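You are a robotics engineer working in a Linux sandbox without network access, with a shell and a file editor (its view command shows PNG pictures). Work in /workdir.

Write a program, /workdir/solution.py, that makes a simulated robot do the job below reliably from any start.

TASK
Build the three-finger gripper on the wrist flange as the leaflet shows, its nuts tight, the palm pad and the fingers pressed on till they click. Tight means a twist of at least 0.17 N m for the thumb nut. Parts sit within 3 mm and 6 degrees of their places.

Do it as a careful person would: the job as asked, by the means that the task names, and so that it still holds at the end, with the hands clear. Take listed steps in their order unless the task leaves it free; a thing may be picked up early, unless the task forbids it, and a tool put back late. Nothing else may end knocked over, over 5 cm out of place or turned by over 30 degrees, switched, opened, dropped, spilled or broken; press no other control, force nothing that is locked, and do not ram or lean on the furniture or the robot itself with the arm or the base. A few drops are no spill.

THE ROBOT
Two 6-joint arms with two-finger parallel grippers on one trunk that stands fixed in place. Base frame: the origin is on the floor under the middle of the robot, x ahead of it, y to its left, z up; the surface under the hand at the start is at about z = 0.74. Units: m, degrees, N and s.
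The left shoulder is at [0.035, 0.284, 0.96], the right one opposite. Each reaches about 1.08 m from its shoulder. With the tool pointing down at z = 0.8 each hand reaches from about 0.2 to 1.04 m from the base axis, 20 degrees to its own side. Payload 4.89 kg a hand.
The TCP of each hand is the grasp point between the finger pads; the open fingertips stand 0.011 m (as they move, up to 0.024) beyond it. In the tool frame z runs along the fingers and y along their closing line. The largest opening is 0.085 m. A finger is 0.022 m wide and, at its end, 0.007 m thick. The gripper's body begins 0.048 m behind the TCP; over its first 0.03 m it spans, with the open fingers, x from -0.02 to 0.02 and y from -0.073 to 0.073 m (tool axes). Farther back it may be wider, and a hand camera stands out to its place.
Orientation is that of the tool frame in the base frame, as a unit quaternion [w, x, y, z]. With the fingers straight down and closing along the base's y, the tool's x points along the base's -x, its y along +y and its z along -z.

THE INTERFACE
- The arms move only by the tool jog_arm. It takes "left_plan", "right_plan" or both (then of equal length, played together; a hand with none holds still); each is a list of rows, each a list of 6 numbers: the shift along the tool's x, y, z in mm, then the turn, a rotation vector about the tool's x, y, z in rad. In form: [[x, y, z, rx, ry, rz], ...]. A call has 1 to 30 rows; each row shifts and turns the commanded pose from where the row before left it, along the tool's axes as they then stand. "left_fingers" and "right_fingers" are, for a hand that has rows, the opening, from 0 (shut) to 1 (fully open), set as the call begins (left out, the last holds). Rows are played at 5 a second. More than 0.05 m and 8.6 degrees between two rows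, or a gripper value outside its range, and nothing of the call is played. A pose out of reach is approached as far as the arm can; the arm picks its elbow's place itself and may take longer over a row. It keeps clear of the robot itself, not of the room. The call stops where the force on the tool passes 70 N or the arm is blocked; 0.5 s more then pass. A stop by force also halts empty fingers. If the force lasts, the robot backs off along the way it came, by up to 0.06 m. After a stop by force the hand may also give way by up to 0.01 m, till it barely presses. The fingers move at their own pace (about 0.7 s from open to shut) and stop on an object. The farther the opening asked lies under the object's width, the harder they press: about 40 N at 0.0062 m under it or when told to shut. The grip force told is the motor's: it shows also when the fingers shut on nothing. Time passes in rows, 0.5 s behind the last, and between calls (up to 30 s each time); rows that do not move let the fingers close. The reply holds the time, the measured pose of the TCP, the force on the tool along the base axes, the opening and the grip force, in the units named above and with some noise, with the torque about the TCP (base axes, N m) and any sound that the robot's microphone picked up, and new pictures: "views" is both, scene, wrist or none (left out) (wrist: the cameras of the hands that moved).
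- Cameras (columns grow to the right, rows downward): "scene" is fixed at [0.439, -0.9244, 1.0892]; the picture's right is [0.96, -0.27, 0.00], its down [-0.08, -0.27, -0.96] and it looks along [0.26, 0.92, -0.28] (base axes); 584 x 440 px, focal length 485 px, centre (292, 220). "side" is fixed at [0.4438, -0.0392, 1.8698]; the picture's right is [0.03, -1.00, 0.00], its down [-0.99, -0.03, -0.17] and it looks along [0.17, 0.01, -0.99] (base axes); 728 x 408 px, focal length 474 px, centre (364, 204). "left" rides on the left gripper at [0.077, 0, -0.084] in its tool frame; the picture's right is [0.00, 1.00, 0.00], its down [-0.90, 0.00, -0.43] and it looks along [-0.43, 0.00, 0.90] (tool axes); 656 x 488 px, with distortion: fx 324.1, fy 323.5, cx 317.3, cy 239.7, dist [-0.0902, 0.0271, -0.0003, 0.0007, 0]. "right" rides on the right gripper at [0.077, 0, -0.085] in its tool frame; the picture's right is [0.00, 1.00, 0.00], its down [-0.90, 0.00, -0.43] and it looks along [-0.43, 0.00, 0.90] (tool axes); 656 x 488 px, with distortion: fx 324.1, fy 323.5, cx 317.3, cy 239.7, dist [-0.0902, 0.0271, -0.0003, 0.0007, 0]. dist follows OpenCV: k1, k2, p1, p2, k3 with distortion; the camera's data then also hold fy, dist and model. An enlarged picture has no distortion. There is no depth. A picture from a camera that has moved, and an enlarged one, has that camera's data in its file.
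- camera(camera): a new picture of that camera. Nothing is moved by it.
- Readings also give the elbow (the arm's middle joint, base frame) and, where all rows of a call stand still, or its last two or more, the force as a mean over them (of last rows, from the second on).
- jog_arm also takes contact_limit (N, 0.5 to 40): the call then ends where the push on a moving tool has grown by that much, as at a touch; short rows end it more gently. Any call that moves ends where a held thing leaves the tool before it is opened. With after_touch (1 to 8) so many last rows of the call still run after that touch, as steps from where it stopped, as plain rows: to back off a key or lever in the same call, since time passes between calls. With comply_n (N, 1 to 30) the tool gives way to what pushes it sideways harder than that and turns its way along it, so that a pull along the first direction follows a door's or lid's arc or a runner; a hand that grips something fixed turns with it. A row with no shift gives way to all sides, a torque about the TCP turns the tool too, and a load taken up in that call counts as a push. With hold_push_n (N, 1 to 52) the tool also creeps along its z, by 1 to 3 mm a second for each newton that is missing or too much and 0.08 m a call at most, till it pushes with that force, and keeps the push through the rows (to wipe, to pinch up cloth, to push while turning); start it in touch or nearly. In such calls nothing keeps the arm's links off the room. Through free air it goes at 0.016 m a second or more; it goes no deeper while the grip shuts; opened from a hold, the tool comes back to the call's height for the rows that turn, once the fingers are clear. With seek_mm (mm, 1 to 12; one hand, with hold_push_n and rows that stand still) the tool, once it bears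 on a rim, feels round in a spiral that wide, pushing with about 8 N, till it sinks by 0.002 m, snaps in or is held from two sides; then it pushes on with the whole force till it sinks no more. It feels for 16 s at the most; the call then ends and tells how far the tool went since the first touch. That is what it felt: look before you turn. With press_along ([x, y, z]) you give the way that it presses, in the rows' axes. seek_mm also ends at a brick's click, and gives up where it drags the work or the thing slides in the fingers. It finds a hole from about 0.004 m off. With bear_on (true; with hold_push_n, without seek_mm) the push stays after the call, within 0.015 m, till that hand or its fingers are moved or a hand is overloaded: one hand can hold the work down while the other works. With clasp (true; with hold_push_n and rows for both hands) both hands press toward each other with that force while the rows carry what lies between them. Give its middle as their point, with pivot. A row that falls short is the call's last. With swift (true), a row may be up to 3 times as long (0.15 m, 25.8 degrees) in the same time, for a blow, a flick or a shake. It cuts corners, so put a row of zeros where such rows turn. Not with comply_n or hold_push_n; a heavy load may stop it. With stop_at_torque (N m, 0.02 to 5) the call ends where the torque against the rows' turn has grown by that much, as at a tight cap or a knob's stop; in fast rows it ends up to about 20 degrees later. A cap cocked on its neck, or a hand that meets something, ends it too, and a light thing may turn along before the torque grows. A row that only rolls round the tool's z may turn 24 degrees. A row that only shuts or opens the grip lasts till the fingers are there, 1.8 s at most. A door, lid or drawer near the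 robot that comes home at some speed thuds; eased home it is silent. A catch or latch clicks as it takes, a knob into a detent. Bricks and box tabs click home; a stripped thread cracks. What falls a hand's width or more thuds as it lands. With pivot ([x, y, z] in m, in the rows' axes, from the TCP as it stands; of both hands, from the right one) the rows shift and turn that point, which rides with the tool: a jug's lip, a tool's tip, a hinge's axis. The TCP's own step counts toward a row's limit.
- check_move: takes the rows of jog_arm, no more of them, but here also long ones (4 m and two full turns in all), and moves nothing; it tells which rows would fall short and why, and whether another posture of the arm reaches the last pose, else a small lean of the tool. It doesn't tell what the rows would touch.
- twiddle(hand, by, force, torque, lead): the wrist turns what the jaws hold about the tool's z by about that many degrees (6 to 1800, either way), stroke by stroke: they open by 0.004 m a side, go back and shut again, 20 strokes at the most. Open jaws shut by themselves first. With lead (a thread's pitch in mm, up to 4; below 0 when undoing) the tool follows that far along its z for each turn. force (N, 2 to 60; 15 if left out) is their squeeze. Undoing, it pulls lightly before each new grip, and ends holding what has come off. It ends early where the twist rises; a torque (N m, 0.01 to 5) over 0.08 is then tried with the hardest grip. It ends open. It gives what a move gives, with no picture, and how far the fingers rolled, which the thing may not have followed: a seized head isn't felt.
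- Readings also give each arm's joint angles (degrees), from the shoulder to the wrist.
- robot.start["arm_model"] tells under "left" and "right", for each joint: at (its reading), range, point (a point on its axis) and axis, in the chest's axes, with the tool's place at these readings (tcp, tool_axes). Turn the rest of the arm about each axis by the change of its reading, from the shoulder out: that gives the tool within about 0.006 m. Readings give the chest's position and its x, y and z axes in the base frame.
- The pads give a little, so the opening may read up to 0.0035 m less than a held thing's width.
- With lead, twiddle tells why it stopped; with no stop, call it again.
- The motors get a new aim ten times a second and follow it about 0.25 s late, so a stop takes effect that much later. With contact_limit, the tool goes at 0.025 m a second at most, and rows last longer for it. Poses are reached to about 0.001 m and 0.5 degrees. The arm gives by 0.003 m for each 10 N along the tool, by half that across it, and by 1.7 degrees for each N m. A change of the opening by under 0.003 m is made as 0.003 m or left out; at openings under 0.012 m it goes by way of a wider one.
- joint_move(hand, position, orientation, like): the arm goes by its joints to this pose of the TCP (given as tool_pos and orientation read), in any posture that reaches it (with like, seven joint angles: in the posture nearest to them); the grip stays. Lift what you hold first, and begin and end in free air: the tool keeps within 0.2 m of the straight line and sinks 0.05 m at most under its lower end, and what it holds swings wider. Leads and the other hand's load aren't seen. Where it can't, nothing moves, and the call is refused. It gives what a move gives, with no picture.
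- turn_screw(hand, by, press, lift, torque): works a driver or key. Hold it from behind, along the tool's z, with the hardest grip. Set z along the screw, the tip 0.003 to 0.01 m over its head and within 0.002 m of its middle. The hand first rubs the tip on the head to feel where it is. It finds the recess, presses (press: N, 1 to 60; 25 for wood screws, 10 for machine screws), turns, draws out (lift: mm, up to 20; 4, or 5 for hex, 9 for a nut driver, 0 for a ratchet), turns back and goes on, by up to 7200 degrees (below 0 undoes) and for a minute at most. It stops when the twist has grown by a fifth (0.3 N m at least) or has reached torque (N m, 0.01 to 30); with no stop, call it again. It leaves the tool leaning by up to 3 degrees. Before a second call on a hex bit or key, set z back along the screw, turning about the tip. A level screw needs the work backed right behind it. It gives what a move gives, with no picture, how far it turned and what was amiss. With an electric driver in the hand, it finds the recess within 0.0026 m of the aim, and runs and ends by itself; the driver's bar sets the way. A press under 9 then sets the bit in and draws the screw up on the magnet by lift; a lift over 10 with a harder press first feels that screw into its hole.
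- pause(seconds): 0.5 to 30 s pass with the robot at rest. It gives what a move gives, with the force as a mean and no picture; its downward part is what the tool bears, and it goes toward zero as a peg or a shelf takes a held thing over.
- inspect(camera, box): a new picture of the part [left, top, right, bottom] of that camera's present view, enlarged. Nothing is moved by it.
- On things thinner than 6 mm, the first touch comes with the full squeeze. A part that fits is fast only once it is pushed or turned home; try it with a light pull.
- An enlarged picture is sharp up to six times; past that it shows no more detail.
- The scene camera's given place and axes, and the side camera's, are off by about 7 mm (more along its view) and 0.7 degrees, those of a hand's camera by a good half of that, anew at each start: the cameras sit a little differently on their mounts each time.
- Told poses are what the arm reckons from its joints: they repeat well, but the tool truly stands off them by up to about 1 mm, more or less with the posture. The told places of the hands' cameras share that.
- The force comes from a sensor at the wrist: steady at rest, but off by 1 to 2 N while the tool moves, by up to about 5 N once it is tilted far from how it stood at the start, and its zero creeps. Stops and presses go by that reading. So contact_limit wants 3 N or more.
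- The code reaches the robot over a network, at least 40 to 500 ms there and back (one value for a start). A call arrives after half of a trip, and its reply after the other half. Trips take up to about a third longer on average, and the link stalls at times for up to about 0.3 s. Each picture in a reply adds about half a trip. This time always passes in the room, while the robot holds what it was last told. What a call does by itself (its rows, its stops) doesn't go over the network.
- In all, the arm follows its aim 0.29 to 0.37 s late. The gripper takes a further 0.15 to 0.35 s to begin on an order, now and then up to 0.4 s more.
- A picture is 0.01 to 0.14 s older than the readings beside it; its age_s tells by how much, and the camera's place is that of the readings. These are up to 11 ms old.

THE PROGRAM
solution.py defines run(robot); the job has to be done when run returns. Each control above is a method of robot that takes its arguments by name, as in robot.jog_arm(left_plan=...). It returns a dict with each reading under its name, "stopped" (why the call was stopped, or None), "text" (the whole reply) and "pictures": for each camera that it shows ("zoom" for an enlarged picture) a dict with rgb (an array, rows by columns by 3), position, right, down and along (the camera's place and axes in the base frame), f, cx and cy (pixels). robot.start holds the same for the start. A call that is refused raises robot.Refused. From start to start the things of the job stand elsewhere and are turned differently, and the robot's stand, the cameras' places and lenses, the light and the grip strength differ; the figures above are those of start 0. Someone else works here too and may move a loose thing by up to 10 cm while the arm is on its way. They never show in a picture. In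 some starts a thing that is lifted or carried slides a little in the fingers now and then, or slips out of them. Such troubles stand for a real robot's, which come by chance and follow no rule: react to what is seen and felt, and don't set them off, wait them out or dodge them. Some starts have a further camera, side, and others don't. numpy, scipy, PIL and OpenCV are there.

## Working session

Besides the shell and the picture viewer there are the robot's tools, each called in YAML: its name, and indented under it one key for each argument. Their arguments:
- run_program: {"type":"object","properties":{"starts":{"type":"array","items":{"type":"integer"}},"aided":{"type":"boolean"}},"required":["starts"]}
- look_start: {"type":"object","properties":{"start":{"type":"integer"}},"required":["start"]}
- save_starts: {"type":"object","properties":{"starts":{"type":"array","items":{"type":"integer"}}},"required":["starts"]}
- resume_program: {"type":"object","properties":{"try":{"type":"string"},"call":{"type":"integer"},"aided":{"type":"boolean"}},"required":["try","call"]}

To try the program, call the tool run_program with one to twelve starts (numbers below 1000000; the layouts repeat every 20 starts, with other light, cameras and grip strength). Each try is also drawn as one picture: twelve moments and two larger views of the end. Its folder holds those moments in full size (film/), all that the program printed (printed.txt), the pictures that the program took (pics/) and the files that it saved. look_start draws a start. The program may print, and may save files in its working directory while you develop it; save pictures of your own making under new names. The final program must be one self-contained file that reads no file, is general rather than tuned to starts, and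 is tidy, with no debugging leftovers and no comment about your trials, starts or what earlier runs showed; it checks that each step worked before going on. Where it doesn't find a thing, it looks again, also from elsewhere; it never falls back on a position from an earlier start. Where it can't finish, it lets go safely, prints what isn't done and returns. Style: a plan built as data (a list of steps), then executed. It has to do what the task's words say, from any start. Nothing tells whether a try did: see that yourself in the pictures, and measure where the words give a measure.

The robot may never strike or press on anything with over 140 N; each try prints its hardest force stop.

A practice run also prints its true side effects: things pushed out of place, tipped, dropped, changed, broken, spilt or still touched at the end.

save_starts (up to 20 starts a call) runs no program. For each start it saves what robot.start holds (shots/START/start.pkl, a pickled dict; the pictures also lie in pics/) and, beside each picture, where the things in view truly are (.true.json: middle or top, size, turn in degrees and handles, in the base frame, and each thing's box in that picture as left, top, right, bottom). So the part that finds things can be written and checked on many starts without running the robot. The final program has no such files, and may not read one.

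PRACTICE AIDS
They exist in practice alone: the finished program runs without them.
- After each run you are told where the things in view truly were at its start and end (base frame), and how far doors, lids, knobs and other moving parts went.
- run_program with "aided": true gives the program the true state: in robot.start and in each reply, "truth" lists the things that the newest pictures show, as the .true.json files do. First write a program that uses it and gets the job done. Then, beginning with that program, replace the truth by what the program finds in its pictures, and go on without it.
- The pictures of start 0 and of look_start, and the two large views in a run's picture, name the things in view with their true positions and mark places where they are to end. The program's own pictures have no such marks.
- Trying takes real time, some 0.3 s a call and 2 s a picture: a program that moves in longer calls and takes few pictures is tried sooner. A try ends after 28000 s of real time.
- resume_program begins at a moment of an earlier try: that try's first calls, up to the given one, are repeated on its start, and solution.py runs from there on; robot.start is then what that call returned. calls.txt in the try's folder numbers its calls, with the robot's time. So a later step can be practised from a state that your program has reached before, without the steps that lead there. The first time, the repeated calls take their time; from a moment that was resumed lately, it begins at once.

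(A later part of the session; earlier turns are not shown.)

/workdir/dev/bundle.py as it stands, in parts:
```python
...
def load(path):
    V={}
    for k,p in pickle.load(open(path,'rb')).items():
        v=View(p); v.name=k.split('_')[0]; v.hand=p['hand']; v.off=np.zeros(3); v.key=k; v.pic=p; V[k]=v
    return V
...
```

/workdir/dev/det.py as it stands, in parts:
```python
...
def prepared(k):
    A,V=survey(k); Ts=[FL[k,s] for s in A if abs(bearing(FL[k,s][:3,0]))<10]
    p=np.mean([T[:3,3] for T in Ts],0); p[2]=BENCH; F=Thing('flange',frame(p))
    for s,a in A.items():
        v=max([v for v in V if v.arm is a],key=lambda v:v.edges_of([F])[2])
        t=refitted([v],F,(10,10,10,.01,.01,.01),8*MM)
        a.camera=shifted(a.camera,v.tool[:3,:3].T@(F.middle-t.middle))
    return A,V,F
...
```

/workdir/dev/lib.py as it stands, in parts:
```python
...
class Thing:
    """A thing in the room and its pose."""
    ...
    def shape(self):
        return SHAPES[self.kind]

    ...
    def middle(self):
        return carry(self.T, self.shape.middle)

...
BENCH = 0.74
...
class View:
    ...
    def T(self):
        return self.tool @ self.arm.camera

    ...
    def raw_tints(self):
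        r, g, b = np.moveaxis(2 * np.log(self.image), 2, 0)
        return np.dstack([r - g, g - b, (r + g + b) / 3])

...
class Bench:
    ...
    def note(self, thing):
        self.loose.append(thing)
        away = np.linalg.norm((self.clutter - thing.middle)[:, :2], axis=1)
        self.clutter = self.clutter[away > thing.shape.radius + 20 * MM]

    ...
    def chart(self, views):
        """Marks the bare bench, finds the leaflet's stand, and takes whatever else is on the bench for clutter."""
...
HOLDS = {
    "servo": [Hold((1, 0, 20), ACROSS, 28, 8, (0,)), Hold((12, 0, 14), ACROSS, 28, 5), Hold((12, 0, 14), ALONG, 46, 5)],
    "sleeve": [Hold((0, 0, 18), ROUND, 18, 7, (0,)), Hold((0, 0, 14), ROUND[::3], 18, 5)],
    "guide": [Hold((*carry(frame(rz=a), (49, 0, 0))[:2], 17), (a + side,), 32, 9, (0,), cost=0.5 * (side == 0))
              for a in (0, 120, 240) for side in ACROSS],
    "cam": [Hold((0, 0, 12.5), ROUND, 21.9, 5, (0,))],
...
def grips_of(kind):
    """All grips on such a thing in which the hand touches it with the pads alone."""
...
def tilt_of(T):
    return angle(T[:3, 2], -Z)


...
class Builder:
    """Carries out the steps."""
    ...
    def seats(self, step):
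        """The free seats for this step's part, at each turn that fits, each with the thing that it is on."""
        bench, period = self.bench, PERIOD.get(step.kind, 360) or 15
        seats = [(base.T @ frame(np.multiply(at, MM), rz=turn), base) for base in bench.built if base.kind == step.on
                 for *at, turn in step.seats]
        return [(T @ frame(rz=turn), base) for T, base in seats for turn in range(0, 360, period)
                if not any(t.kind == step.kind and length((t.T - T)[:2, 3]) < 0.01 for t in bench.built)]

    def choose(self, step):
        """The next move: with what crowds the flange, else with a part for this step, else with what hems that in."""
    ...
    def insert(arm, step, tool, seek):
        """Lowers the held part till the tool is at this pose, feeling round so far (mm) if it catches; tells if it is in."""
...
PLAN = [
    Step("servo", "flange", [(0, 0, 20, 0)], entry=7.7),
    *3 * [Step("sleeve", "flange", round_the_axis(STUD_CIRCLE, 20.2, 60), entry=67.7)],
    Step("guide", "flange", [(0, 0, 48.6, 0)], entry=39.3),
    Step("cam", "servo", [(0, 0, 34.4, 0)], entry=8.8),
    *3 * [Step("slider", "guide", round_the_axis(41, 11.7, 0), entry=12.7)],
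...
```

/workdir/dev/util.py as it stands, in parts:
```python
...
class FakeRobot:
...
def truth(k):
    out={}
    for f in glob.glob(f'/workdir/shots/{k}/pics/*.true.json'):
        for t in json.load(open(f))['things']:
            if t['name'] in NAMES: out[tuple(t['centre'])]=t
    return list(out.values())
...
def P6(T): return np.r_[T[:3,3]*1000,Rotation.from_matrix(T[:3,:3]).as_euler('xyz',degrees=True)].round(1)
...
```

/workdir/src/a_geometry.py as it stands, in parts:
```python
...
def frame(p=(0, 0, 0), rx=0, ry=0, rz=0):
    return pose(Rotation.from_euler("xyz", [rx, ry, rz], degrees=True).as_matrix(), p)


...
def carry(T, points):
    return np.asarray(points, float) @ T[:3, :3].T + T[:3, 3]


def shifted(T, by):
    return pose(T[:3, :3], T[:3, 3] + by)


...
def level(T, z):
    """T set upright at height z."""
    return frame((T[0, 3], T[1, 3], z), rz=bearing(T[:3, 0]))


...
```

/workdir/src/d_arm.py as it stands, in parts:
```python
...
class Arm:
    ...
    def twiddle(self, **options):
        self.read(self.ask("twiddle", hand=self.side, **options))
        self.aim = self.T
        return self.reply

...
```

```bash
cd /workdir; cat dev/harness.py dev/build.sh dev/resume.sh dev/plantest.py dev/util.py dev/dm.py dev/sub.py; grep -n -i "twiddl" runs/014_start20/log.txt | head; grep -n -i "twiddl" runs/016_start39/log.txt runs/017_start20/log.txt runs/018_start20/log.txt | head -20
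```

```text
_N = [0]
def debug(view, things, others, tag):
    im = view.rgb.copy()
    for u in view.pixels(view.edges_of(things, [t for t in others if t not in things], 1500)[0]):
        cv2.circle(im, (int(round(u[0] * 16)), int(round(u[1] * 16))), 10, (0, 255, 0), -1, cv2.LINE_AA, 4)
    _N[0] += 1
    name = f"d{_N[0]:03d}_{tag}_{things[-1].kind}"
    cv2.putText(im, name, (3, 16), 0, .55, (255, 255, 0), 1, cv2.LINE_AA)
    cv2.imwrite(name + ".jpg", im[..., ::-1], [1, 92])
    import pickle
    pickle.dump(dict(rgb=view.rgb, f=view.f, centre=view.centre, tool=view.tool, camera=view.arm.camera, side=view.arm.side, gap=view.arm.gap, grey=view.arm.grey,
                     things=[(t.kind, t.T) for t in things], others=[(t.kind, t.T) for t in others]), open(name + ".pkl", "wb"))

def six(T): return " ".join(f"{v:.1f}" for v in untwist(T) * [1e3, 1e3, 1e3, 57.3, 57.3, 57.3])
def keep(views, bench, kind):
    import pickle
    _N[0] += 1
    pickle.dump(dict(views=[dict(jpg=cv2.imencode(".png", v.rgb)[1], f=v.f, centre=v.centre, tool=v.tool, camera=v.arm.camera, side=v.arm.side, grey=v.arm.grey, gap=v.arm.gap) for v in views],
                     things=[[(t.kind, t.T) for t in L] for L in (bench.fixtures, bench.built, bench.loose)]), open(f"s{_N[0]:03d}_{kind}.pkl", "wb"))
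    print(f"   kept s{_N[0]:03d}")
def extra(r):
    return " | ".join(l for l in r["text"].split("\n") if l and not l.startswith(("left", "right", "clock", "chest")))[:400]

RESUME = None
_run = run
def run(robot):
    import builtins, traceback, time
    log = open("log.txt", "w"); calls = [0]; P = builtins.print
    def pr(*a, **k):
        P(f"[{calls[0]}]", *a, file=log, flush=True)
        if a and not str(a[0]).startswith((" ", "+")) and "builds=" not in str(a[0]): P(*a)
    globals()["print"] = pr
    np.set_printoptions(suppress=True, linewidth=200)
    class R:
        start = robot.start
        def __getattr__(s, k):
            f = getattr(robot, k)
            if k == "Refused" or not callable(f): return f
            def g(**kw):
                calls[0] += 1
                return f(**kw)
            return g
    t = time.time()
    import pickle, base64, zlib
    do = Builder.do
    def T3(L): return [(t.kind, t.T, t.score) for t in L]
    def saving(s, step):
        b = s.bench
        if sum(t.kind == step.kind for t in b.built) >= sum(p.kind == step.kind for p in PLAN): return
        if RESUME and skip[0] > 0: skip[0] -= 1; return
        pickle.dump(dict(calls=calls[0], start={k: v for k, v in start.items() if k != "pictures"}, lens={a.side: {**a.lens, "rgb": a.lens["rgb"] * 0} for a in b.arms},
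                         arms=[(a.camera, a.grey, a.aim) for a in b.arms], needed=dict(b.needed), clutter=b.clutter, top=b.top,
                         things=[T3(b.fixtures), T3(b.built), T3(b.loose)]), open(f"ck{calls[0]}.pkl", "wb"))
        do(s, step)
    Builder.do = saving
    start = robot.start; skip = [0]
    if RESUME:
        st = pickle.loads(zlib.decompress(base64.b64decode(RESUME))); calls[0] = st["calls"]
        start = R.start = {**st["start"], **robot.start, "pictures": st["lens"]}
        def survey(b):
            for a, (a.camera, a.grey, aim) in zip(b.arms, st["arms"]): a.aim = aim if apart(aim, a.T)[0] < 0.002 and apart(aim, a.T)[1] < 1 else a.T
            b.needed.clear(); b.needed.update(st["needed"]); b.clutter, b.top = st["clutter"], st["top"]
            b.fixtures, b.built, b.loose = ([Thing(*x) for x in L] for L in st["things"])
            kinds = [t.kind for t in b.built]
            skip[0] = sum(n for k, n in Counter(kinds[1:]).items() if n < sum(p.kind == k for p in PLAN))
        Bench.survey = survey
    try:
        _run(R())
    except Exception:
        pr(traceback.format_exc()[-700:])
    pr(f"real {time.time() - t:.0f} s cpu {time.process_time():.0f}")
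#!/bin/bash
cd /workdir; cat src/*.py > dev/lib.py; cat src/*.py $1 > solution.py
#!/bin/bash
# resume.sh rundir call
cd /workdir; dev/build.sh dev/harness.py
python3 - "$@" <<'P'
import sys,base64,zlib
b=base64.b64encode(zlib.compress(open(f'/workdir/runs/{sys.argv[1]}/ck{sys.argv[2]}.pkl','rb').read())).decode()
s=open('/workdir/solution.py').read().replace('RESUME = None',f'RESUME = "{b}"'); open('/workdir/solution.py','w').write(s)
P
import sys; sys.path.insert(0,'/workdir/dev')
from det import *
t0=time.time()
for k in HOLDS: g=grips_of(k); print(k,len(g),sum(x.builds for x in g),round(time.time()-t0,1),end='; ')
print()
for k in map(int,sys.argv[1:]):
    A,V,F=prepared(k); B=Builder(FakeRobot(k),PLAN); b=B.bench; b.built=[F]
    for a in A.values():
        t=np.concatenate([v.raw_tints[::8, ::8].reshape(-1, 3) for v in V if v.arm is a]); a.grey=np.median(t[t[:,2]>math.log(60),:2],0)
    L=[Thing(*x) for x in pickle.load(open(f'/tmp/det{k}.pkl','rb'))[1:]]
    b.fixtures=[Thing('rack',F.T@frame((-.075,-.236,0)))]; b.chart(V)
    for t in L[1:]:
        if t.kind not in ('finger','slider'): t.T=level(t.T,BENCH)
        low=carry(t.T,t.shape.corners)[:,2].min()
        if low<BENCH+0.004: t.T=shifted(t.T,(BENCH-low)*Z)
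        b.note(t)
    line=''; t0=time.time()
    for step in PLAN:
        line+=f' {step.kind[:3]}:'
        for _ in range(5):
            try:
                b.missing=lambda:{}; thing,m=B.choose(step)
            except Trouble: line+='FAIL'; 
            else:
                line+=f'{m.arm.side[0].upper()}{tilt_of(thing.T@m.grip.T):.0f}'+('' if m.builds else '>'); thing.T=m.target; b.busy=m.arm
                if not m.builds: continue
                b.loose.remove(thing); b.built.append(thing); break
            b.built.append(Thing(step.kind,B.seats(step)[0][0])); break
    print(k,line,f'{time.time()-t0:.0f}s',flush=True)
import sys,pickle,glob,json,time,os
sys.path.insert(0,'/workdir/dev')
os.system('cat /workdir/src/*.py > /workdir/dev/lib.py') if not os.environ.get('NOBUILD') else None
from lib import *
import lib
np.set_printoptions(precision=2,suppress=True,linewidth=200)
NAMES={'servo motor':'servo','spacer sleeve':'sleeve','guide plate':'guide','cam disc':'cam','finger slider':'slider','cover plate':'cover','thumb nut':'nut','palm pad':'pad','gripper finger':'finger'}
class FakeRobot:
    def __init__(s,k): s.start=pickle.load(open(f'/workdir/shots/{k}/start.pkl','rb'))
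def survey(k):
    r=FakeRobot(k); A={s:Arm(r,s) for s in ('left','right')}; V=[]
    for p in pickle.load(open(glob.glob(f'/workdir/runs/0[01][019]_start{k}/survey.pkl')[0],'rb')):
        a=A[p['hand']]; a.T=p['tool']; V.append(View(p,a))
    return A,V
def truth(k):
    out={}
    for f in glob.glob(f'/workdir/shots/{k}/pics/*.true.json'):
        for t in json.load(open(f))['things']:
            if t['name'] in NAMES: out[tuple(t['centre'])]=t
    return list(out.values())
def overlay(v,things,zoom=1,others=(),col=(0,255,0)):
    im=cv2.resize(v.rgb,None,fx=zoom,fy=zoom,interpolation=cv2.INTER_CUBIC).copy()
    if things:
        for u in (v.pixels(v.edges_of(things,others,3000)[0])+.5)*zoom-.5:
            cv2.circle(im,(int(round(u[0]*16)),int(round(u[1]*16))),10,col,-1,cv2.LINE_AA,4)
    return im
def crop(v,things,size=300,others=(),pad=1.3,draw=True):
    t=things[0]; r=t.shape.radius*pad/v.pixel_size(t.middle); z=size/2/r; c=v.pixels(t.middle)
    im=cv2.warpAffine(v.rgb,np.array([[z,0,size/2-z*c[0]],[0,z,size/2-z*c[1]]]),(size,size),flags=cv2.INTER_CUBIC)
    if draw:
      for u in (v.pixels(v.edges_of(things,others,3000)[0])-c)*z+size/2:
        cv2.circle(im,(int(round(u[0]*16)),int(round(u[1]*16))),9,(0,255,0),-1,cv2.LINE_AA,4)
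    return im
def caption(im,s): cv2.putText(im,s,(3,14),0,.45,(255,255,0),1,cv2.LINE_AA); return im
def show(ims,cols,out='/tmp/a.png',scale=1):
    h=max(i.shape[0] for i in ims); w=max(i.shape[1] for i in ims)
    W=np.zeros((h*((len(ims)+cols-1)//cols),w*cols,3),np.uint8)
    for k,i in enumerate(ims): W[k//cols*h:k//cols*h+i.shape[0],k%cols*w:k%cols*w+i.shape[1]]=i
    if scale!=1: W=cv2.resize(W,None,fx=scale,fy=scale,interpolation=cv2.INTER_AREA)
    cv2.imwrite(out,W[...,::-1])
def P6(T): return np.r_[T[:3,3]*1000,Rotation.from_matrix(T[:3,:3]).as_euler('xyz',degrees=True)].round(1)
def calibrated(k,run='012'):
    d=pickle.load(open(f'/workdir/runs/{run}_start{k}/cal.pkl','rb')); b=Bench(FakeRobot(k%20),{}); V=[]
    for a in b.arms: a.camera=d['cam'][a.side]; a.grey=d['grey'][a.side]
    for p in d['pics']:
        a=[a for a in b.arms if a.side==p['hand']][0]; a.T=p['tool']; a.gap=p['gap']; V.append(View(p,a))
    b.built=[Thing('flange',d['flange'])]
    return b,V
class FA: pass
def dview(run,name):
    d=pickle.load(open(glob.glob(f'/workdir/runs/{run}/{name}*.pkl')[0],'rb')); a=FA(); a.T=d['tool']; a.camera=d['camera']; a.gap=d['gap']; a.grey=d['grey']; a.side=d['side']
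    v=View(dict(rgb=d['rgb'],f=d['f'],cx=d['centre'][0]+.5,cy=d['centre'][1]+.5),a)
    return v,[Thing(*t) for t in d['things']],[Thing(*t) for t in d['others']]
import sys,glob,cv2,numpy as np
# dm.py rundir cols scale pattern...
d=sys.argv[1]; cols=int(sys.argv[2]); sc=float(sys.argv[3])
F=[f for p in sys.argv[4:] for f in sorted(glob.glob(f'/workdir/runs/{d}/{p}.jpg'))]
ims=[cv2.resize(cv2.imread(f),None,fx=sc,fy=sc,interpolation=cv2.INTER_AREA) for f in F]
h=max(i.shape[0] for i in ims); w=max(i.shape[1] for i in ims)
W=np.zeros((h*((len(ims)+cols-1)//cols),w*cols,3),np.uint8)
for k,i in enumerate(ims): W[k//cols*h:k//cols*h+i.shape[0],k%cols*w:k%cols*w+i.shape[1]]=i
cv2.imwrite('/tmp/a.png',W)
def sub(path, pairs):
    s=open('/workdir/'+path).read()
    for a,b in pairs:
        assert s.count(a)==1,(path,a,s.count(a))
        s=s.replace(a,b)
    open('/workdir/'+path,'w').write(s)
142:[323]    twiddled [ 0.66 -1.01  5.47] 99.7 [ 0.32  0.63 -0.08] 0.0356 fingers rolled: 1000.0 | strokes: 7
143:[324]    twiddled [ 1.36 -0.51  2.37] 99.6 [ 0.36  0.61 -0.08] 0.0356 fingers rolled: 900.0 | strokes: 6
144:[325]    twiddled [ 1.46 -0.51  1.17] 76.5 [ 0.08 -0.26 -0.58] 0.0359 fingers rolled: 320.0 | strokes: 4 | stopped: the twist at the wrist rose to the torque asked for
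156:[344]    twiddled [ 0.86 -0.3   4.66] 139.8 [-0.36 -0.27 -1.03] 0.0356 fingers rolled: 1040.0 | strokes: 7
157:[345]    twiddled [ 0.36 -0.9   0.96] 139.9 [-0.14 -0.25 -0.41] 0.0356 fingers rolled: 900.0 | strokes: 6
158:[346]    twiddled [ 1.06 -0.7   0.06] 70.7 [ 0.23  0.03 -0.78] 0.0359 fingers rolled: 258.0 | strokes: 4 | stopped: the twist at the wrist rose to the torque asked for
171:[367]    twiddled [ 0.3  -0.66  5.41] 109.6 [ 0.51 -0.14 -0.84] 0.0356 fingers rolled: 1010.0 | strokes: 7
172:[368]    twiddled [ 0.7  -0.26  1.41] 108.9 [ 0.06  0.36 -0.34] 0.0356 fingers rolled: 900.0 | strokes: 6
173:[369]    twiddled [ 0.9  -0.36  0.41] 10.0 [ 0.4  -0.87 -0.09] 0.0356 fingers rolled: 421.0 | strokes: 6
174:[370]    twiddled [ 0.8  -0.16 -0.69] 109.8 [ 0.23 -0.15 -0.09] 0.0356 fingers rolled: 480.0 | strokes: 8grep: runs/016_start39/log.txt: No such file or directory
grep: runs/017_start20/log.txt: No such file or directory
grep: runs/018_start20/log.txt: No such file or directory
```

```bash
cd /workdir; cp solution.py /tmp/sol_keep.py; cat > solution.py <<'E'
def run(robot):
    r = robot.twiddle(hand="right", by=200, force=20, torque=0.25, lead=1.25)
    print({k: v for k, v in r.items() if not k.startswith(("left", "pictures", "chest"))})
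    r = robot.jog_arm(right_plan=[[0]*6]*4)
    print(list(r))
E
cat > dev/plantest.py <<'E'
import sys; sys.path.insert(0,'/workdir/dev')
from det import *
t0=time.time()
for k in HOLDS: g=grips_of(k); print(k,len(g),sum(x.builds for x in g),round(time.time()-t0,1),end='; ')
print()
for k in map(int,sys.argv[1:]):
    A,V,F=prepared(k); B=Builder(FakeRobot(k),PLAN); b=B.bench; b.built=[F]
    for a in A.values():
        t=np.concatenate([v.raw_tints[::8, ::8].reshape(-1, 3) for v in V if v.arm is a]); a.grey=np.median(t[t[:,2]>math.log(60),:2],0)
    L=[Thing(*x) for x in pickle.load(open(f'/tmp/det{k}.pkl','rb'))[1:]]
    b.fixtures=[Thing('rack',F.T@frame((-.075,-.236,0)))]; b.chart(V)
    for t in L[1:]:
        if t.kind not in ('finger','slider'): t.T=level(t.T,BENCH)
        low=carry(t.T,t.shape.corners)[:,2].min()
        if low<BENCH+0.004: t.T=shifted(t.T,(BENCH-low)*Z)
        b.note(t)
    line=''; t0=time.time(); b.missing=lambda:{}; b.confirm=lambda t:None
    for step in PLAN:
        line+=f' {step.kind[:3]}:'
        for _ in range(9):
            try: m=B.choose(step)
            except (Trouble,GiveUp): line+='FAIL'
            else:
                thing=m.thing
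                line+=('' if thing.kind==step.kind else f'({thing.kind[:3]})')+f'{m.arm.side[0].upper()}{tilt_of(thing.T@m.grip.T):.0f}'+('' if m.builds else '>'); thing.T=m.target; b.busy=m.arm
                if not m.builds: continue
                b.loose.remove(thing); b.built.append(thing); break
            b.built.append(Thing(step.kind,B.seats(step)[0][0])); break
    print(k,line,f'{time.time()-t0:.0f}s',flush=True)
E
ls /tmp/det*.pkl; cat dev/det.py
```

```text
/tmp/det0.pkl
/tmp/det1.pkl
/tmp/det10.pkl
/tmp/det11.pkl
/tmp/det12.pkl
/tmp/det13.pkl
/tmp/det14.pkl
/tmp/det15.pkl
/tmp/det16.pkl
/tmp/det17.pkl
/tmp/det18.pkl
/tmp/det19.pkl
/tmp/det2.pkl
/tmp/det3.pkl
/tmp/det4.pkl
/tmp/det5.pkl
/tmp/det6.pkl
/tmp/det7.pkl
/tmp/det8.pkl
/tmp/det9.pkl
import sys; sys.path.insert(0,'/workdir/dev')
from util import *
FL=pickle.load(open('/tmp/flanges.pkl','rb'))
def prepared(k):
    A,V=survey(k); Ts=[FL[k,s] for s in A if abs(bearing(FL[k,s][:3,0]))<10]
    p=np.mean([T[:3,3] for T in Ts],0); p[2]=BENCH; F=Thing('flange',frame(p))
    for s,a in A.items():
        v=max([v for v in V if v.arm is a],key=lambda v:v.edges_of([F])[2])
        t=refitted([v],F,(10,10,10,.01,.01,.01),8*MM)
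        a.camera=shifted(a.camera,v.tool[:3,:3].T@(F.middle-t.middle))
    return A,V,F
if __name__=='__main__':
  for k in map(int,sys.argv[1:]):
    A,V,F=prepared(k); known=[F]; tr=truth(k); t0=time.time(); line=''
    for kind,n in [('rack',1),('guide',1),('cover',1),('cam',1),('servo',1),('finger',3),('slider',3),('pad',1),('nut',3),('sleeve',3)]:
        rests={'finger':[0,1],'slider':[0,1,2,3,4]}.get(kind,[0])
        f=find(V,kind,n,known,rests); out=[]
        for t in f:
            d=min([(length(np.array(a['centre'])-t.middle)*1000,abs(a['tilt']-angle(t.T[:3,2],Z))) for a in tr if NAMES[a['name']]==kind],default=(99,0))
            out.append(f'{t.score:.2f}:{d[0]:.0f},{d[1]:.0f}' )
        line+=f' {kind[:3]} '+' '.join(out[:n])+'|'+''.join(o[:4] for o in out[n:n+1])
        known+=f[:n]
    print(k,line,f'{time.time()-t0:.0f}s',flush=True); pickle.dump([(t.kind,t.T,t.score) for t in known],open(f'/tmp/det{k}.pkl','wb'))
```

run_program:
  starts: [0]

```text
start 0: the program ran to its end; ended at 5 s after 2 calls; force stops 0; side effects: none; picture: runs/019_start0/film.png
truly, at the start (base frame, m): servo motor middle [0.76, 0.278, 0.761], turned -52.0 degrees; spacer sleeve middle [0.648, 0.22, 0.754], turned 179.0 degrees; spacer sleeve middle [0.572, 0.144, 0.754], turned -96.0 degrees; spacer sleeve middle [0.666, 0.262, 0.754], turned 47.0 degrees; guide plate middle [0.773, 0.147, 0.752], turned -172.0 degrees; cam disc middle [0.717, 0.366, 0.749], turned 161.0 degrees; finger slider middle [0.565, -0.4, 0.756], turned 123.0 degrees; finger slider middle [0.965, -0.328, 0.756], turned 94.0 degrees; finger slider middle [0.955, -0.219, 0.756], turned -96.0 degrees; cover plate middle [0.819, -0.183, 0.751], turned -13.0 degrees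; thumb nut middle [0.846, -0.044, 0.749], turned -114.0 degrees; thumb nut middle [0.751, -0.381, 0.749], turned 15.0 degrees; thumb nut middle [0.553, -0.161, 0.749], turned -168.0 degrees; palm pad middle [0.84, -0.314, 0.748], turned -80.0 degrees; gripper finger middle [0.6, -0.01, 0.75], turned 98.0 degrees; gripper finger middle [0.619, -0.104, 0.753], turned -82.0 degrees
truly, at the end (base frame, m): servo motor middle [0.76, 0.278, 0.761], turned -52.0 degrees; spacer sleeve middle [0.648, 0.22, 0.754], turned 179.0 degrees; spacer sleeve middle [0.572, 0.144, 0.754], turned -96.0 degrees; spacer sleeve middle [0.666, 0.262, 0.754], turned 47.0 degrees; guide plate middle [0.773, 0.147, 0.752], turned -172.0 degrees; cam disc middle [0.717, 0.366, 0.749], turned 161.0 degrees; finger slider middle [0.565, -0.4, 0.756], turned 123.0 degrees; finger slider middle [0.965, -0.328, 0.756], turned 94.0 degrees; finger slider middle [0.955, -0.219, 0.756], turned -96.0 degrees; cover plate middle [0.819, -0.183, 0.751], turned -13.0 degrees; thumb nut middle [0.846, -0.044, 0.749], turned -114.0 degrees; thumb nut middle [0.751, -0.381, 0.749], turned 15.0 degrees; thumb nut middle [0.553, -0.161, 0.749], turned -168.0 degrees; palm pad middle [0.84, -0.314, 0.748], turned -80.0 degrees; gripper finger middle [0.6, -0.01, 0.75], turned 98.0 degrees; gripper finger middle [0.619, -0.104, 0.753], turned -82.0 degrees
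{'stopped': 'the jaws are shut, and hold nothing', 'text': 'clock: 2.9\nleft_tool_pos: [0.5245, 0.1976, 1.1206]\nleft_orientation: [0.0, 0.0, 1.0, 0.0]\nleft_ft_force: [-0.1, 0.0, 0.2]\nleft_mean force: [-0.18, 0.02, 0.17]\nleft_ft_torque: [0.0, -0.02, -0.01]\nleft_finger_gap: 0.0851\nleft_gripper_force: 0.0\nleft_joint angles: [10.5, 0.8, 0.0, 92.5, 93.3, 90.0, 10.5]\nleft_elbow: [0.0641, 0.4122, 1.385]\nright_tool_pos: [0.6593, -0.3019, 1.0857]\nright_orientation: [0.0, 0.0, 1.0, 0.0]\nright_ft_force: [0.0, -0.1, -0.1]\nright_mean force: [-0.03, 0.02, 0.01]\nright_ft_torque: [0.01, -0.01, 0.0]\nright_finger_gap: 0.0\nright_gripper_force: 30.0\nright_joint angles: [-1.5, 14.5, 0.0, 81.9, 96.4, 90.0, -1.5]\nright_elbow: [0.1669, -0.4159, 1.371]\nchest position: [-0.0002, 0.0, 0.9601]\nchest axes: [[1.0, 0.0, 0.0], [0.0, 1.0, 0.0], [0.0, 0.0, 1.0]]\nfingers rolled: 0.0\nstrokes: 0\nstopped: the jaws are shut, and hold nothing', 'clock': 2.9, 'right_tool_pos': [0.6593, -0.3019, 1.0857], 'right_orientation': [0.0, 0.0, 1.0, 0.0], 'right_ft_force': [0.0, -0.1, -0.1], 'right_mean force': [-0.03, 0.02, 0.01], 'right_ft_torque': [0.01, -0.01, 0.0], 'right_finger_gap': 0.0, 'right_gripper_force': 30.0, 'right_joint angles': [-1.5, 14.5, 0.0, 81.9, 96.4, 90.0, -1.5], 'right_elbow': [0.1669, -0.4159, 1.371], 'fingers rolled': 0.0, 'strokes': 0}
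['stopped', 'text', 'clock', 'left_tool_pos', 'left_orientation', 'left_ft_force', 'left_mean force', 'left_ft_torque', 'left_finger_gap', 'left_gripper_force', 'left_joint angles', 'left_elbow', 'right_tool_pos', 'right_orientation', 'right_ft_force', 'right_mean force', 'right_ft_torque', 'right_finger_gap', 'right_gripper_force', 'right_joint angles', 'right_elbow', "right joints allow a turn about the tool's z of", 'chest position', 'chest axes', 'pictures']
```

```bash
cd /workdir; dev/build.sh dev/harness.py; export NOBUILD=1; (timeout 560 python3 dev/plantest.py 0 1 2 3 4 5 6 7 8 9 > /tmp/p1.txt 2>&1 &  timeout 560 python3 dev/plantest.py 10 11 12 13 14 15 16 17 18 19 > /tmp/p2.txt 2>&1; wait); cat /tmp/p1.txt /tmp/p2.txt
```

```text
servo 398 6 0.3; sleeve 2304 72 1.3; guide 108 18 1.6; cam 288 72 2.0; slider 324 20 2.3; cover 504 72 2.7; nut 1728 72 3.4; pad 1728 72 4.1; finger 474 6 4.3; 
0  ser:L0 sle:L0 sle:L0 sle:L0 gui:L0 cam:L0 sli:R19 sli:R34 sli:R11>L35 cov:R0 nut:R0 nut:R0 nut:R0 pad:R0 fin:R46>L0 fin:R22>L47>L0 fin:L28>L47>L0 15s
1  ser:(sli)R1>(gui)L0>(sli)L6>L0 sle:L0 sle:L0 sle:L0 gui:L0 cam:L0 sli:L9 sli:L9 sli:R34 cov:R0 nut:R0 nut:R0 nut:R0 pad:R0 fin:R44>L0 fin:R47>R0 fin:R7>L47>L0 12s
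2  ser:(fin)L1>L0 sle:L0 sle:L0 sle:L0 gui:L0 cam:L0 sli:R31 sli:R35 sli:L30>L35 cov:R0 nut:R0 nut:R0 nut:R0 pad:R0 fin:R45>R0 fin:L46>L0 fin:L47>L0 11s
3  ser:L0 sle:L0 sle:L0 sle:L0 gui:L0 cam:L0 sli:L34 sli:L34 sli:R34 cov:R0 nut:R0 nut:R0 nut:R0 pad:R0 fin:R46>R0 fin:R47>R0 fin:R28>R47>R0 11s
4  ser:(fin)R22>(gui)R0>L0 sle:L0 sle:L0 sle:L0 gui:L0 cam:L0 sli:R35 sli:R34 sli:R11>R35 cov:R0 nut:R0 nut:R0 nut:R0 pad:R0 fin:R45>R0 fin:L47>L0 fin:R47>R0 13s
5  ser:(fin)L6>(sli)L7>R0 sle:L0 sle:L0 sle:L0 gui:L0 cam:L0 sli:L19 sli:L9 sli:R34 cov:R0 nut:R0 nut:R0 nut:R0 pad:R0 fin:L47>L0 fin:R51>R0 fin:R46>R0 11s
6  ser:L0 sle:L0 sle:L0 sle:L0 gui:L0 cam:L0 sli:R34 sli:R35 sli:L29>L35 cov:R0 nut:R0 nut:R0 nut:R0 pad:R0 fin:R46>L0 fin:R48>R0 fin:R2>R47>R0 11s
7  ser:(fin)L46>L0 sle:L0 sle:L0 sle:L0 gui:L0 cam:L0 sli:L34 sli:L34 sli:R35 cov:R0 nut:R0 nut:R0 nut:R15>R0 pad:R0 fin:L0 fin:L46>L0 fin:R45>R0 10s
8  ser:L0 sle:L0 sle:L0 sle:L0 gui:L0 cam:L0 sli:R34 sli:R34 sli:R34 cov:R0 nut:R0 nut:R0 nut:FAIL pad:R0 fin:R47>R0 fin:R46>R0 fin:R2>L47>L0 14s
9  ser:(gui)L0>L0 sle:L0 sle:L0 sle:L0 gui:L0 cam:L0 sli:L20 sli:L35 sli:R34 cov:R0 nut:R0 nut:R0 nut:R0 pad:R0 fin:L45>L0 fin:L15>L47>L0 fin:R2>L47>L0 12s
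servo 398 6 0.3; sleeve 2304 72 1.3; guide 108 18 1.6; cam 288 72 2.0; slider 324 20 2.2; cover 504 72 2.7; nut 1728 72 3.3; pad 1728 72 4.0; finger 474 6 4.3; 
10  ser:(fin)L6>(gui)L0>L0 sle:L0 sle:L0 sle:L0 gui:L0 cam:L0 sli:L35 sli:R34 sli:R34 cov:R0 nut:R0 nut:R0 nut:R0 pad:R0 fin:L47>L0 fin:L47>L0 fin:R3>R47>R0 10s
11  ser:(fin)R9>(cov)R0>L0 sle:L0 sle:L0 sle:L0 gui:L0 cam:L0 sli:R34 sli:R34 sli:R34 cov:R0 nut:R0 nut:R0 nut:R0 pad:R0 fin:R46>R0 fin:L47>L0 fin:R4>R47>R0 12s
12  ser:R0 sle:L0 sle:L0 sle:L0 gui:L0 cam:L0 sli:L33 sli:L35 sli:R34 cov:R0 nut:R0 nut:R0 nut:R0 pad:R0 fin:R47>R0 fin:R46>R0 fin:R2>L47>L0 11s
13  ser:(sle)L15>(sli)L0>L0 sle:L0 sle:L0 sle:L0 gui:L0 cam:L0 sli:L34 sli:L34 sli:L9 cov:R0 nut:R0 nut:R0 nut:R0 pad:R0 fin:R46>R0 fin:R47>L0 fin:L2>L47>L0 13s
14  ser:(sli)R26>L0 sle:L0 sle:L0 sle:L0>R0 gui:L0 cam:L0 sli:L33 sli:L9 sli:R34 cov:R0 nut:L0 nut:R0 nut:R30>R0 pad:R30>R0 fin:R47>R0 fin:R47>R0 fin:FAIL 20s
15  ser:L0 sle:L0 sle:L0 sle:L30>L0 gui:L0 cam:L0 sli:L28 sli:R35 sli:R34 cov:R0 nut:R0 nut:R0 nut:R0 pad:R0 fin:R46>L0 fin:R46>L0 fin:R44>R0 12s
16  ser:(fin)L3>L0 sle:L0 sle:L0 sle:L0 gui:L0 cam:L0 sli:L34 sli:R37 sli:R33 cov:R0 nut:R0 nut:R0 nut:R15>L0 pad:R0 fin:R46>L0 fin:R46>L0 fin:L2>L47>L0 11s
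17  ser:(fin)L23>L0 sle:L0 sle:L0 sle:L15>L0 gui:L0 cam:L0 sli:L14 sli:L35 sli:R35 cov:R0 nut:L0 nut:R0 nut:R15>R0 pad:R0 fin:L47>L0 fin:R46>R0 fin:R14>L47>L0 14s
18  ser:(sli)L15>L0 sle:L0 sle:L0 sle:L0 gui:L0 cam:L0 sli:L34 sli:L9 sli:R34 cov:R0 nut:R0 nut:R0 nut:R0 pad:R0 fin:L50>L0 fin:R47>L0 fin:R46>L0 11s
19  ser:(sle)L15>L0 sle:L0 sle:L0 sle:L0 gui:L0 cam:L0 sli:L34 sli:R19 sli:R34 cov:R0 nut:L0 nut:R0 nut:R0 pad:R0 fin:L44>L0 fin:R47>R0 fin:L1>L47>L0 10s
```

```bash
cd /workdir; export NOBUILD=1; python3 - <<'E'
import sys; sys.path.insert(0,'/workdir/dev')
from det import *
for k in (8,14):
    for x in pickle.load(open(f'/tmp/det{k}.pkl','rb')):
        t=Thing(*x); print(k,t.kind,t.middle.round(3),round(t.score,2),P6(t.T)[3:])
    for a in truth(k): print('   T',a['name'],a['centre'],a['tilt'])
E
```

```text
8 flange [ 0.62 -0.06  0.78] 0.0 [0. 0. 0.]
8 rack [ 0.55 -0.29  0.75] 0.61 [-0.5 -2.4  0.3]
8 guide [0.7  0.09 0.75] 0.66 [-0.8 -0.1 87.7]
8 cover [ 0.71 -0.24  0.75] 0.82 [  0.9   0.3 111.1]
8 cam [0.76 0.34 0.75] 0.69 [ 0.9 -1.1 74.8]
8 servo [ 0.73 -0.06  0.76] 0.77 [   0.5   -0.5 -119.9]
8 finger [ 0.45 -0.39  0.75] 0.87 [-90.8  -0.9 -58.4]
8 finger [ 0.84 -0.34  0.75] 0.81 [-92.2  -1.3  43. ]
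8 finger [ 0.77 -0.13  0.75] 0.76 [-92.  -0.  92.]
8 slider [ 0.69 -0.36  0.76] 0.8 [-34.2  -0.6   3.9]
8 slider [ 0.45 -0.31  0.76] 0.71 [ -33.8   -0.3 -156.4]
8 slider [ 0.45 -0.14  0.76] 0.69 [ -34.1    1.5 -176.7]
8 pad [ 0.71 -0.42  0.75] 0.82 [-0.4 -1.  -0.7]
8 nut [ 0.52 -0.1   0.75] 0.81 [-0.2 -0.5  5.6]
8 nut [ 0.92 -0.32  0.75] 0.8 [ 1.7 -5.6  0.1]
8 nut [1.07 0.16 0.75] 0.79 [ 6.8 -3.9 -0.2]
8 sleeve [0.44 0.23 0.76] 0.64 [ 1.7  2.  -0.9]
8 sleeve [0.55 0.04 0.75] 0.62 [-1.9  1.7 19.8]
8 sleeve [0.8  0.21 0.76] 0.61 [-0.3  2.3  7.5]
   T servo motor [0.735, -0.061, 0.761] 0
   T spacer sleeve [0.441, 0.226, 0.754] 0
   T spacer sleeve [0.554, 0.042, 0.754] 0
   T spacer sleeve [0.796, 0.211, 0.754] 0
   T guide plate [0.697, 0.09, 0.752] 0
   T cam disc [0.76, 0.342, 0.749] 0
   T finger slider [0.454, -0.144, 0.756] 35
   T finger slider [0.691, -0.363, 0.756] 35
   T finger slider [0.446, -0.307, 0.756] 35
   T cover plate [0.711, -0.244, 0.751] 0
   T thumb nut [0.919, -0.316, 0.749] 0
   T thumb nut [0.521, -0.098, 0.749] 0
   T thumb nut [0.739, -0.37, 0.749] 0
   T palm pad [0.706, -0.425, 0.748] 0
   T gripper finger [0.771, -0.128, 0.75] 92
   T gripper finger [0.837, -0.338, 0.75] 92
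14 flange [ 0.78 -0.06  0.78] 0.0 [0. 0. 0.]
14 rack [ 0.7  -0.29  0.75] 0.61 [-0.4 -1.3 -0.3]
14 guide [0.86 0.14 0.75] 0.62 [-0.   0.4 82.1]
14 cover [ 0.84 -0.2   0.75] 0.82 [-0.1  0.1 -5.6]
14 cam [0.92 0.3  0.75] 0.59 [-0.8 -0.1 38.8]
14 servo [0.61 0.11 0.76] 0.7 [ -0.6  -1.  -10.1]
14 finger [ 0.84 -0.37  0.75] 0.78 [-92.4  -0.6  33.5]
14 finger [ 0.59 -0.37  0.75] 0.76 [-92.2  -0.4  17.3]
14 finger [ 1.03 -0.16  0.75] 0.47 [  87.6    9.3 -162.7]
14 slider [ 0.68 -0.45  0.76] 0.82 [-33.8  -0.3 -76.8]
14 slider [ 0.87 -0.11  0.76] 0.8 [  1.4  -4.5 164.5]
14 slider [0.59 0.05 0.76] 0.75 [-33.3  -0.2 -77.9]
14 pad [ 1.03 -0.28  0.75] 0.8 [ 1.  -2.6 -0. ]
14 nut [ 1.04 -0.38  0.75] 0.84 [-0.1  1.1 -1.6]
14 nut [ 0.58 -0.07  0.75] 0.79 [-0.9 -1.2  2.9]
14 nut [0.84 0.03 0.75] 0.69 [-4.4 -1.4  0.9]
14 sleeve [0.67 0.17 0.75] 0.63 [ 7.6  2.3 10.6]
14 sleeve [0.62 0.4  0.76] 0.61 [ 3.  -0.6 -4.4]
14 sleeve [0.73 0.09 0.75] 0.61 [-6.2  1.1  1.6]
   T servo motor [0.606, 0.111, 0.761] 0
   T spacer sleeve [0.671, 0.174, 0.754] 0
   T spacer sleeve [0.732, 0.089, 0.754] 0
   T spacer sleeve [0.732, 0.297, 0.754] 0
   T guide plate [0.856, 0.135, 0.752] 0
   T cam disc [0.922, 0.301, 0.749] 0
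   T finger slider [0.681, -0.447, 0.756] 35
   T finger slider [0.587, 0.046, 0.756] 35
   T finger slider [0.867, -0.106, 0.76] 7
   T cover plate [0.839, -0.205, 0.751] 0
   T thumb nut [0.58, -0.066, 0.749] 0
   T thumb nut [1.046, -0.377, 0.749] 0
   T thumb nut [0.838, 0.026, 0.749] 4
   T palm pad [1.034, -0.284, 0.748] 0
   T gripper finger [0.594, -0.366, 0.75] 92
   T gripper finger [0.68, -0.104, 0.755] 99
```

```bash
cd /workdir; dev/build.sh dev/harness.py
```

```text
(no output)
```

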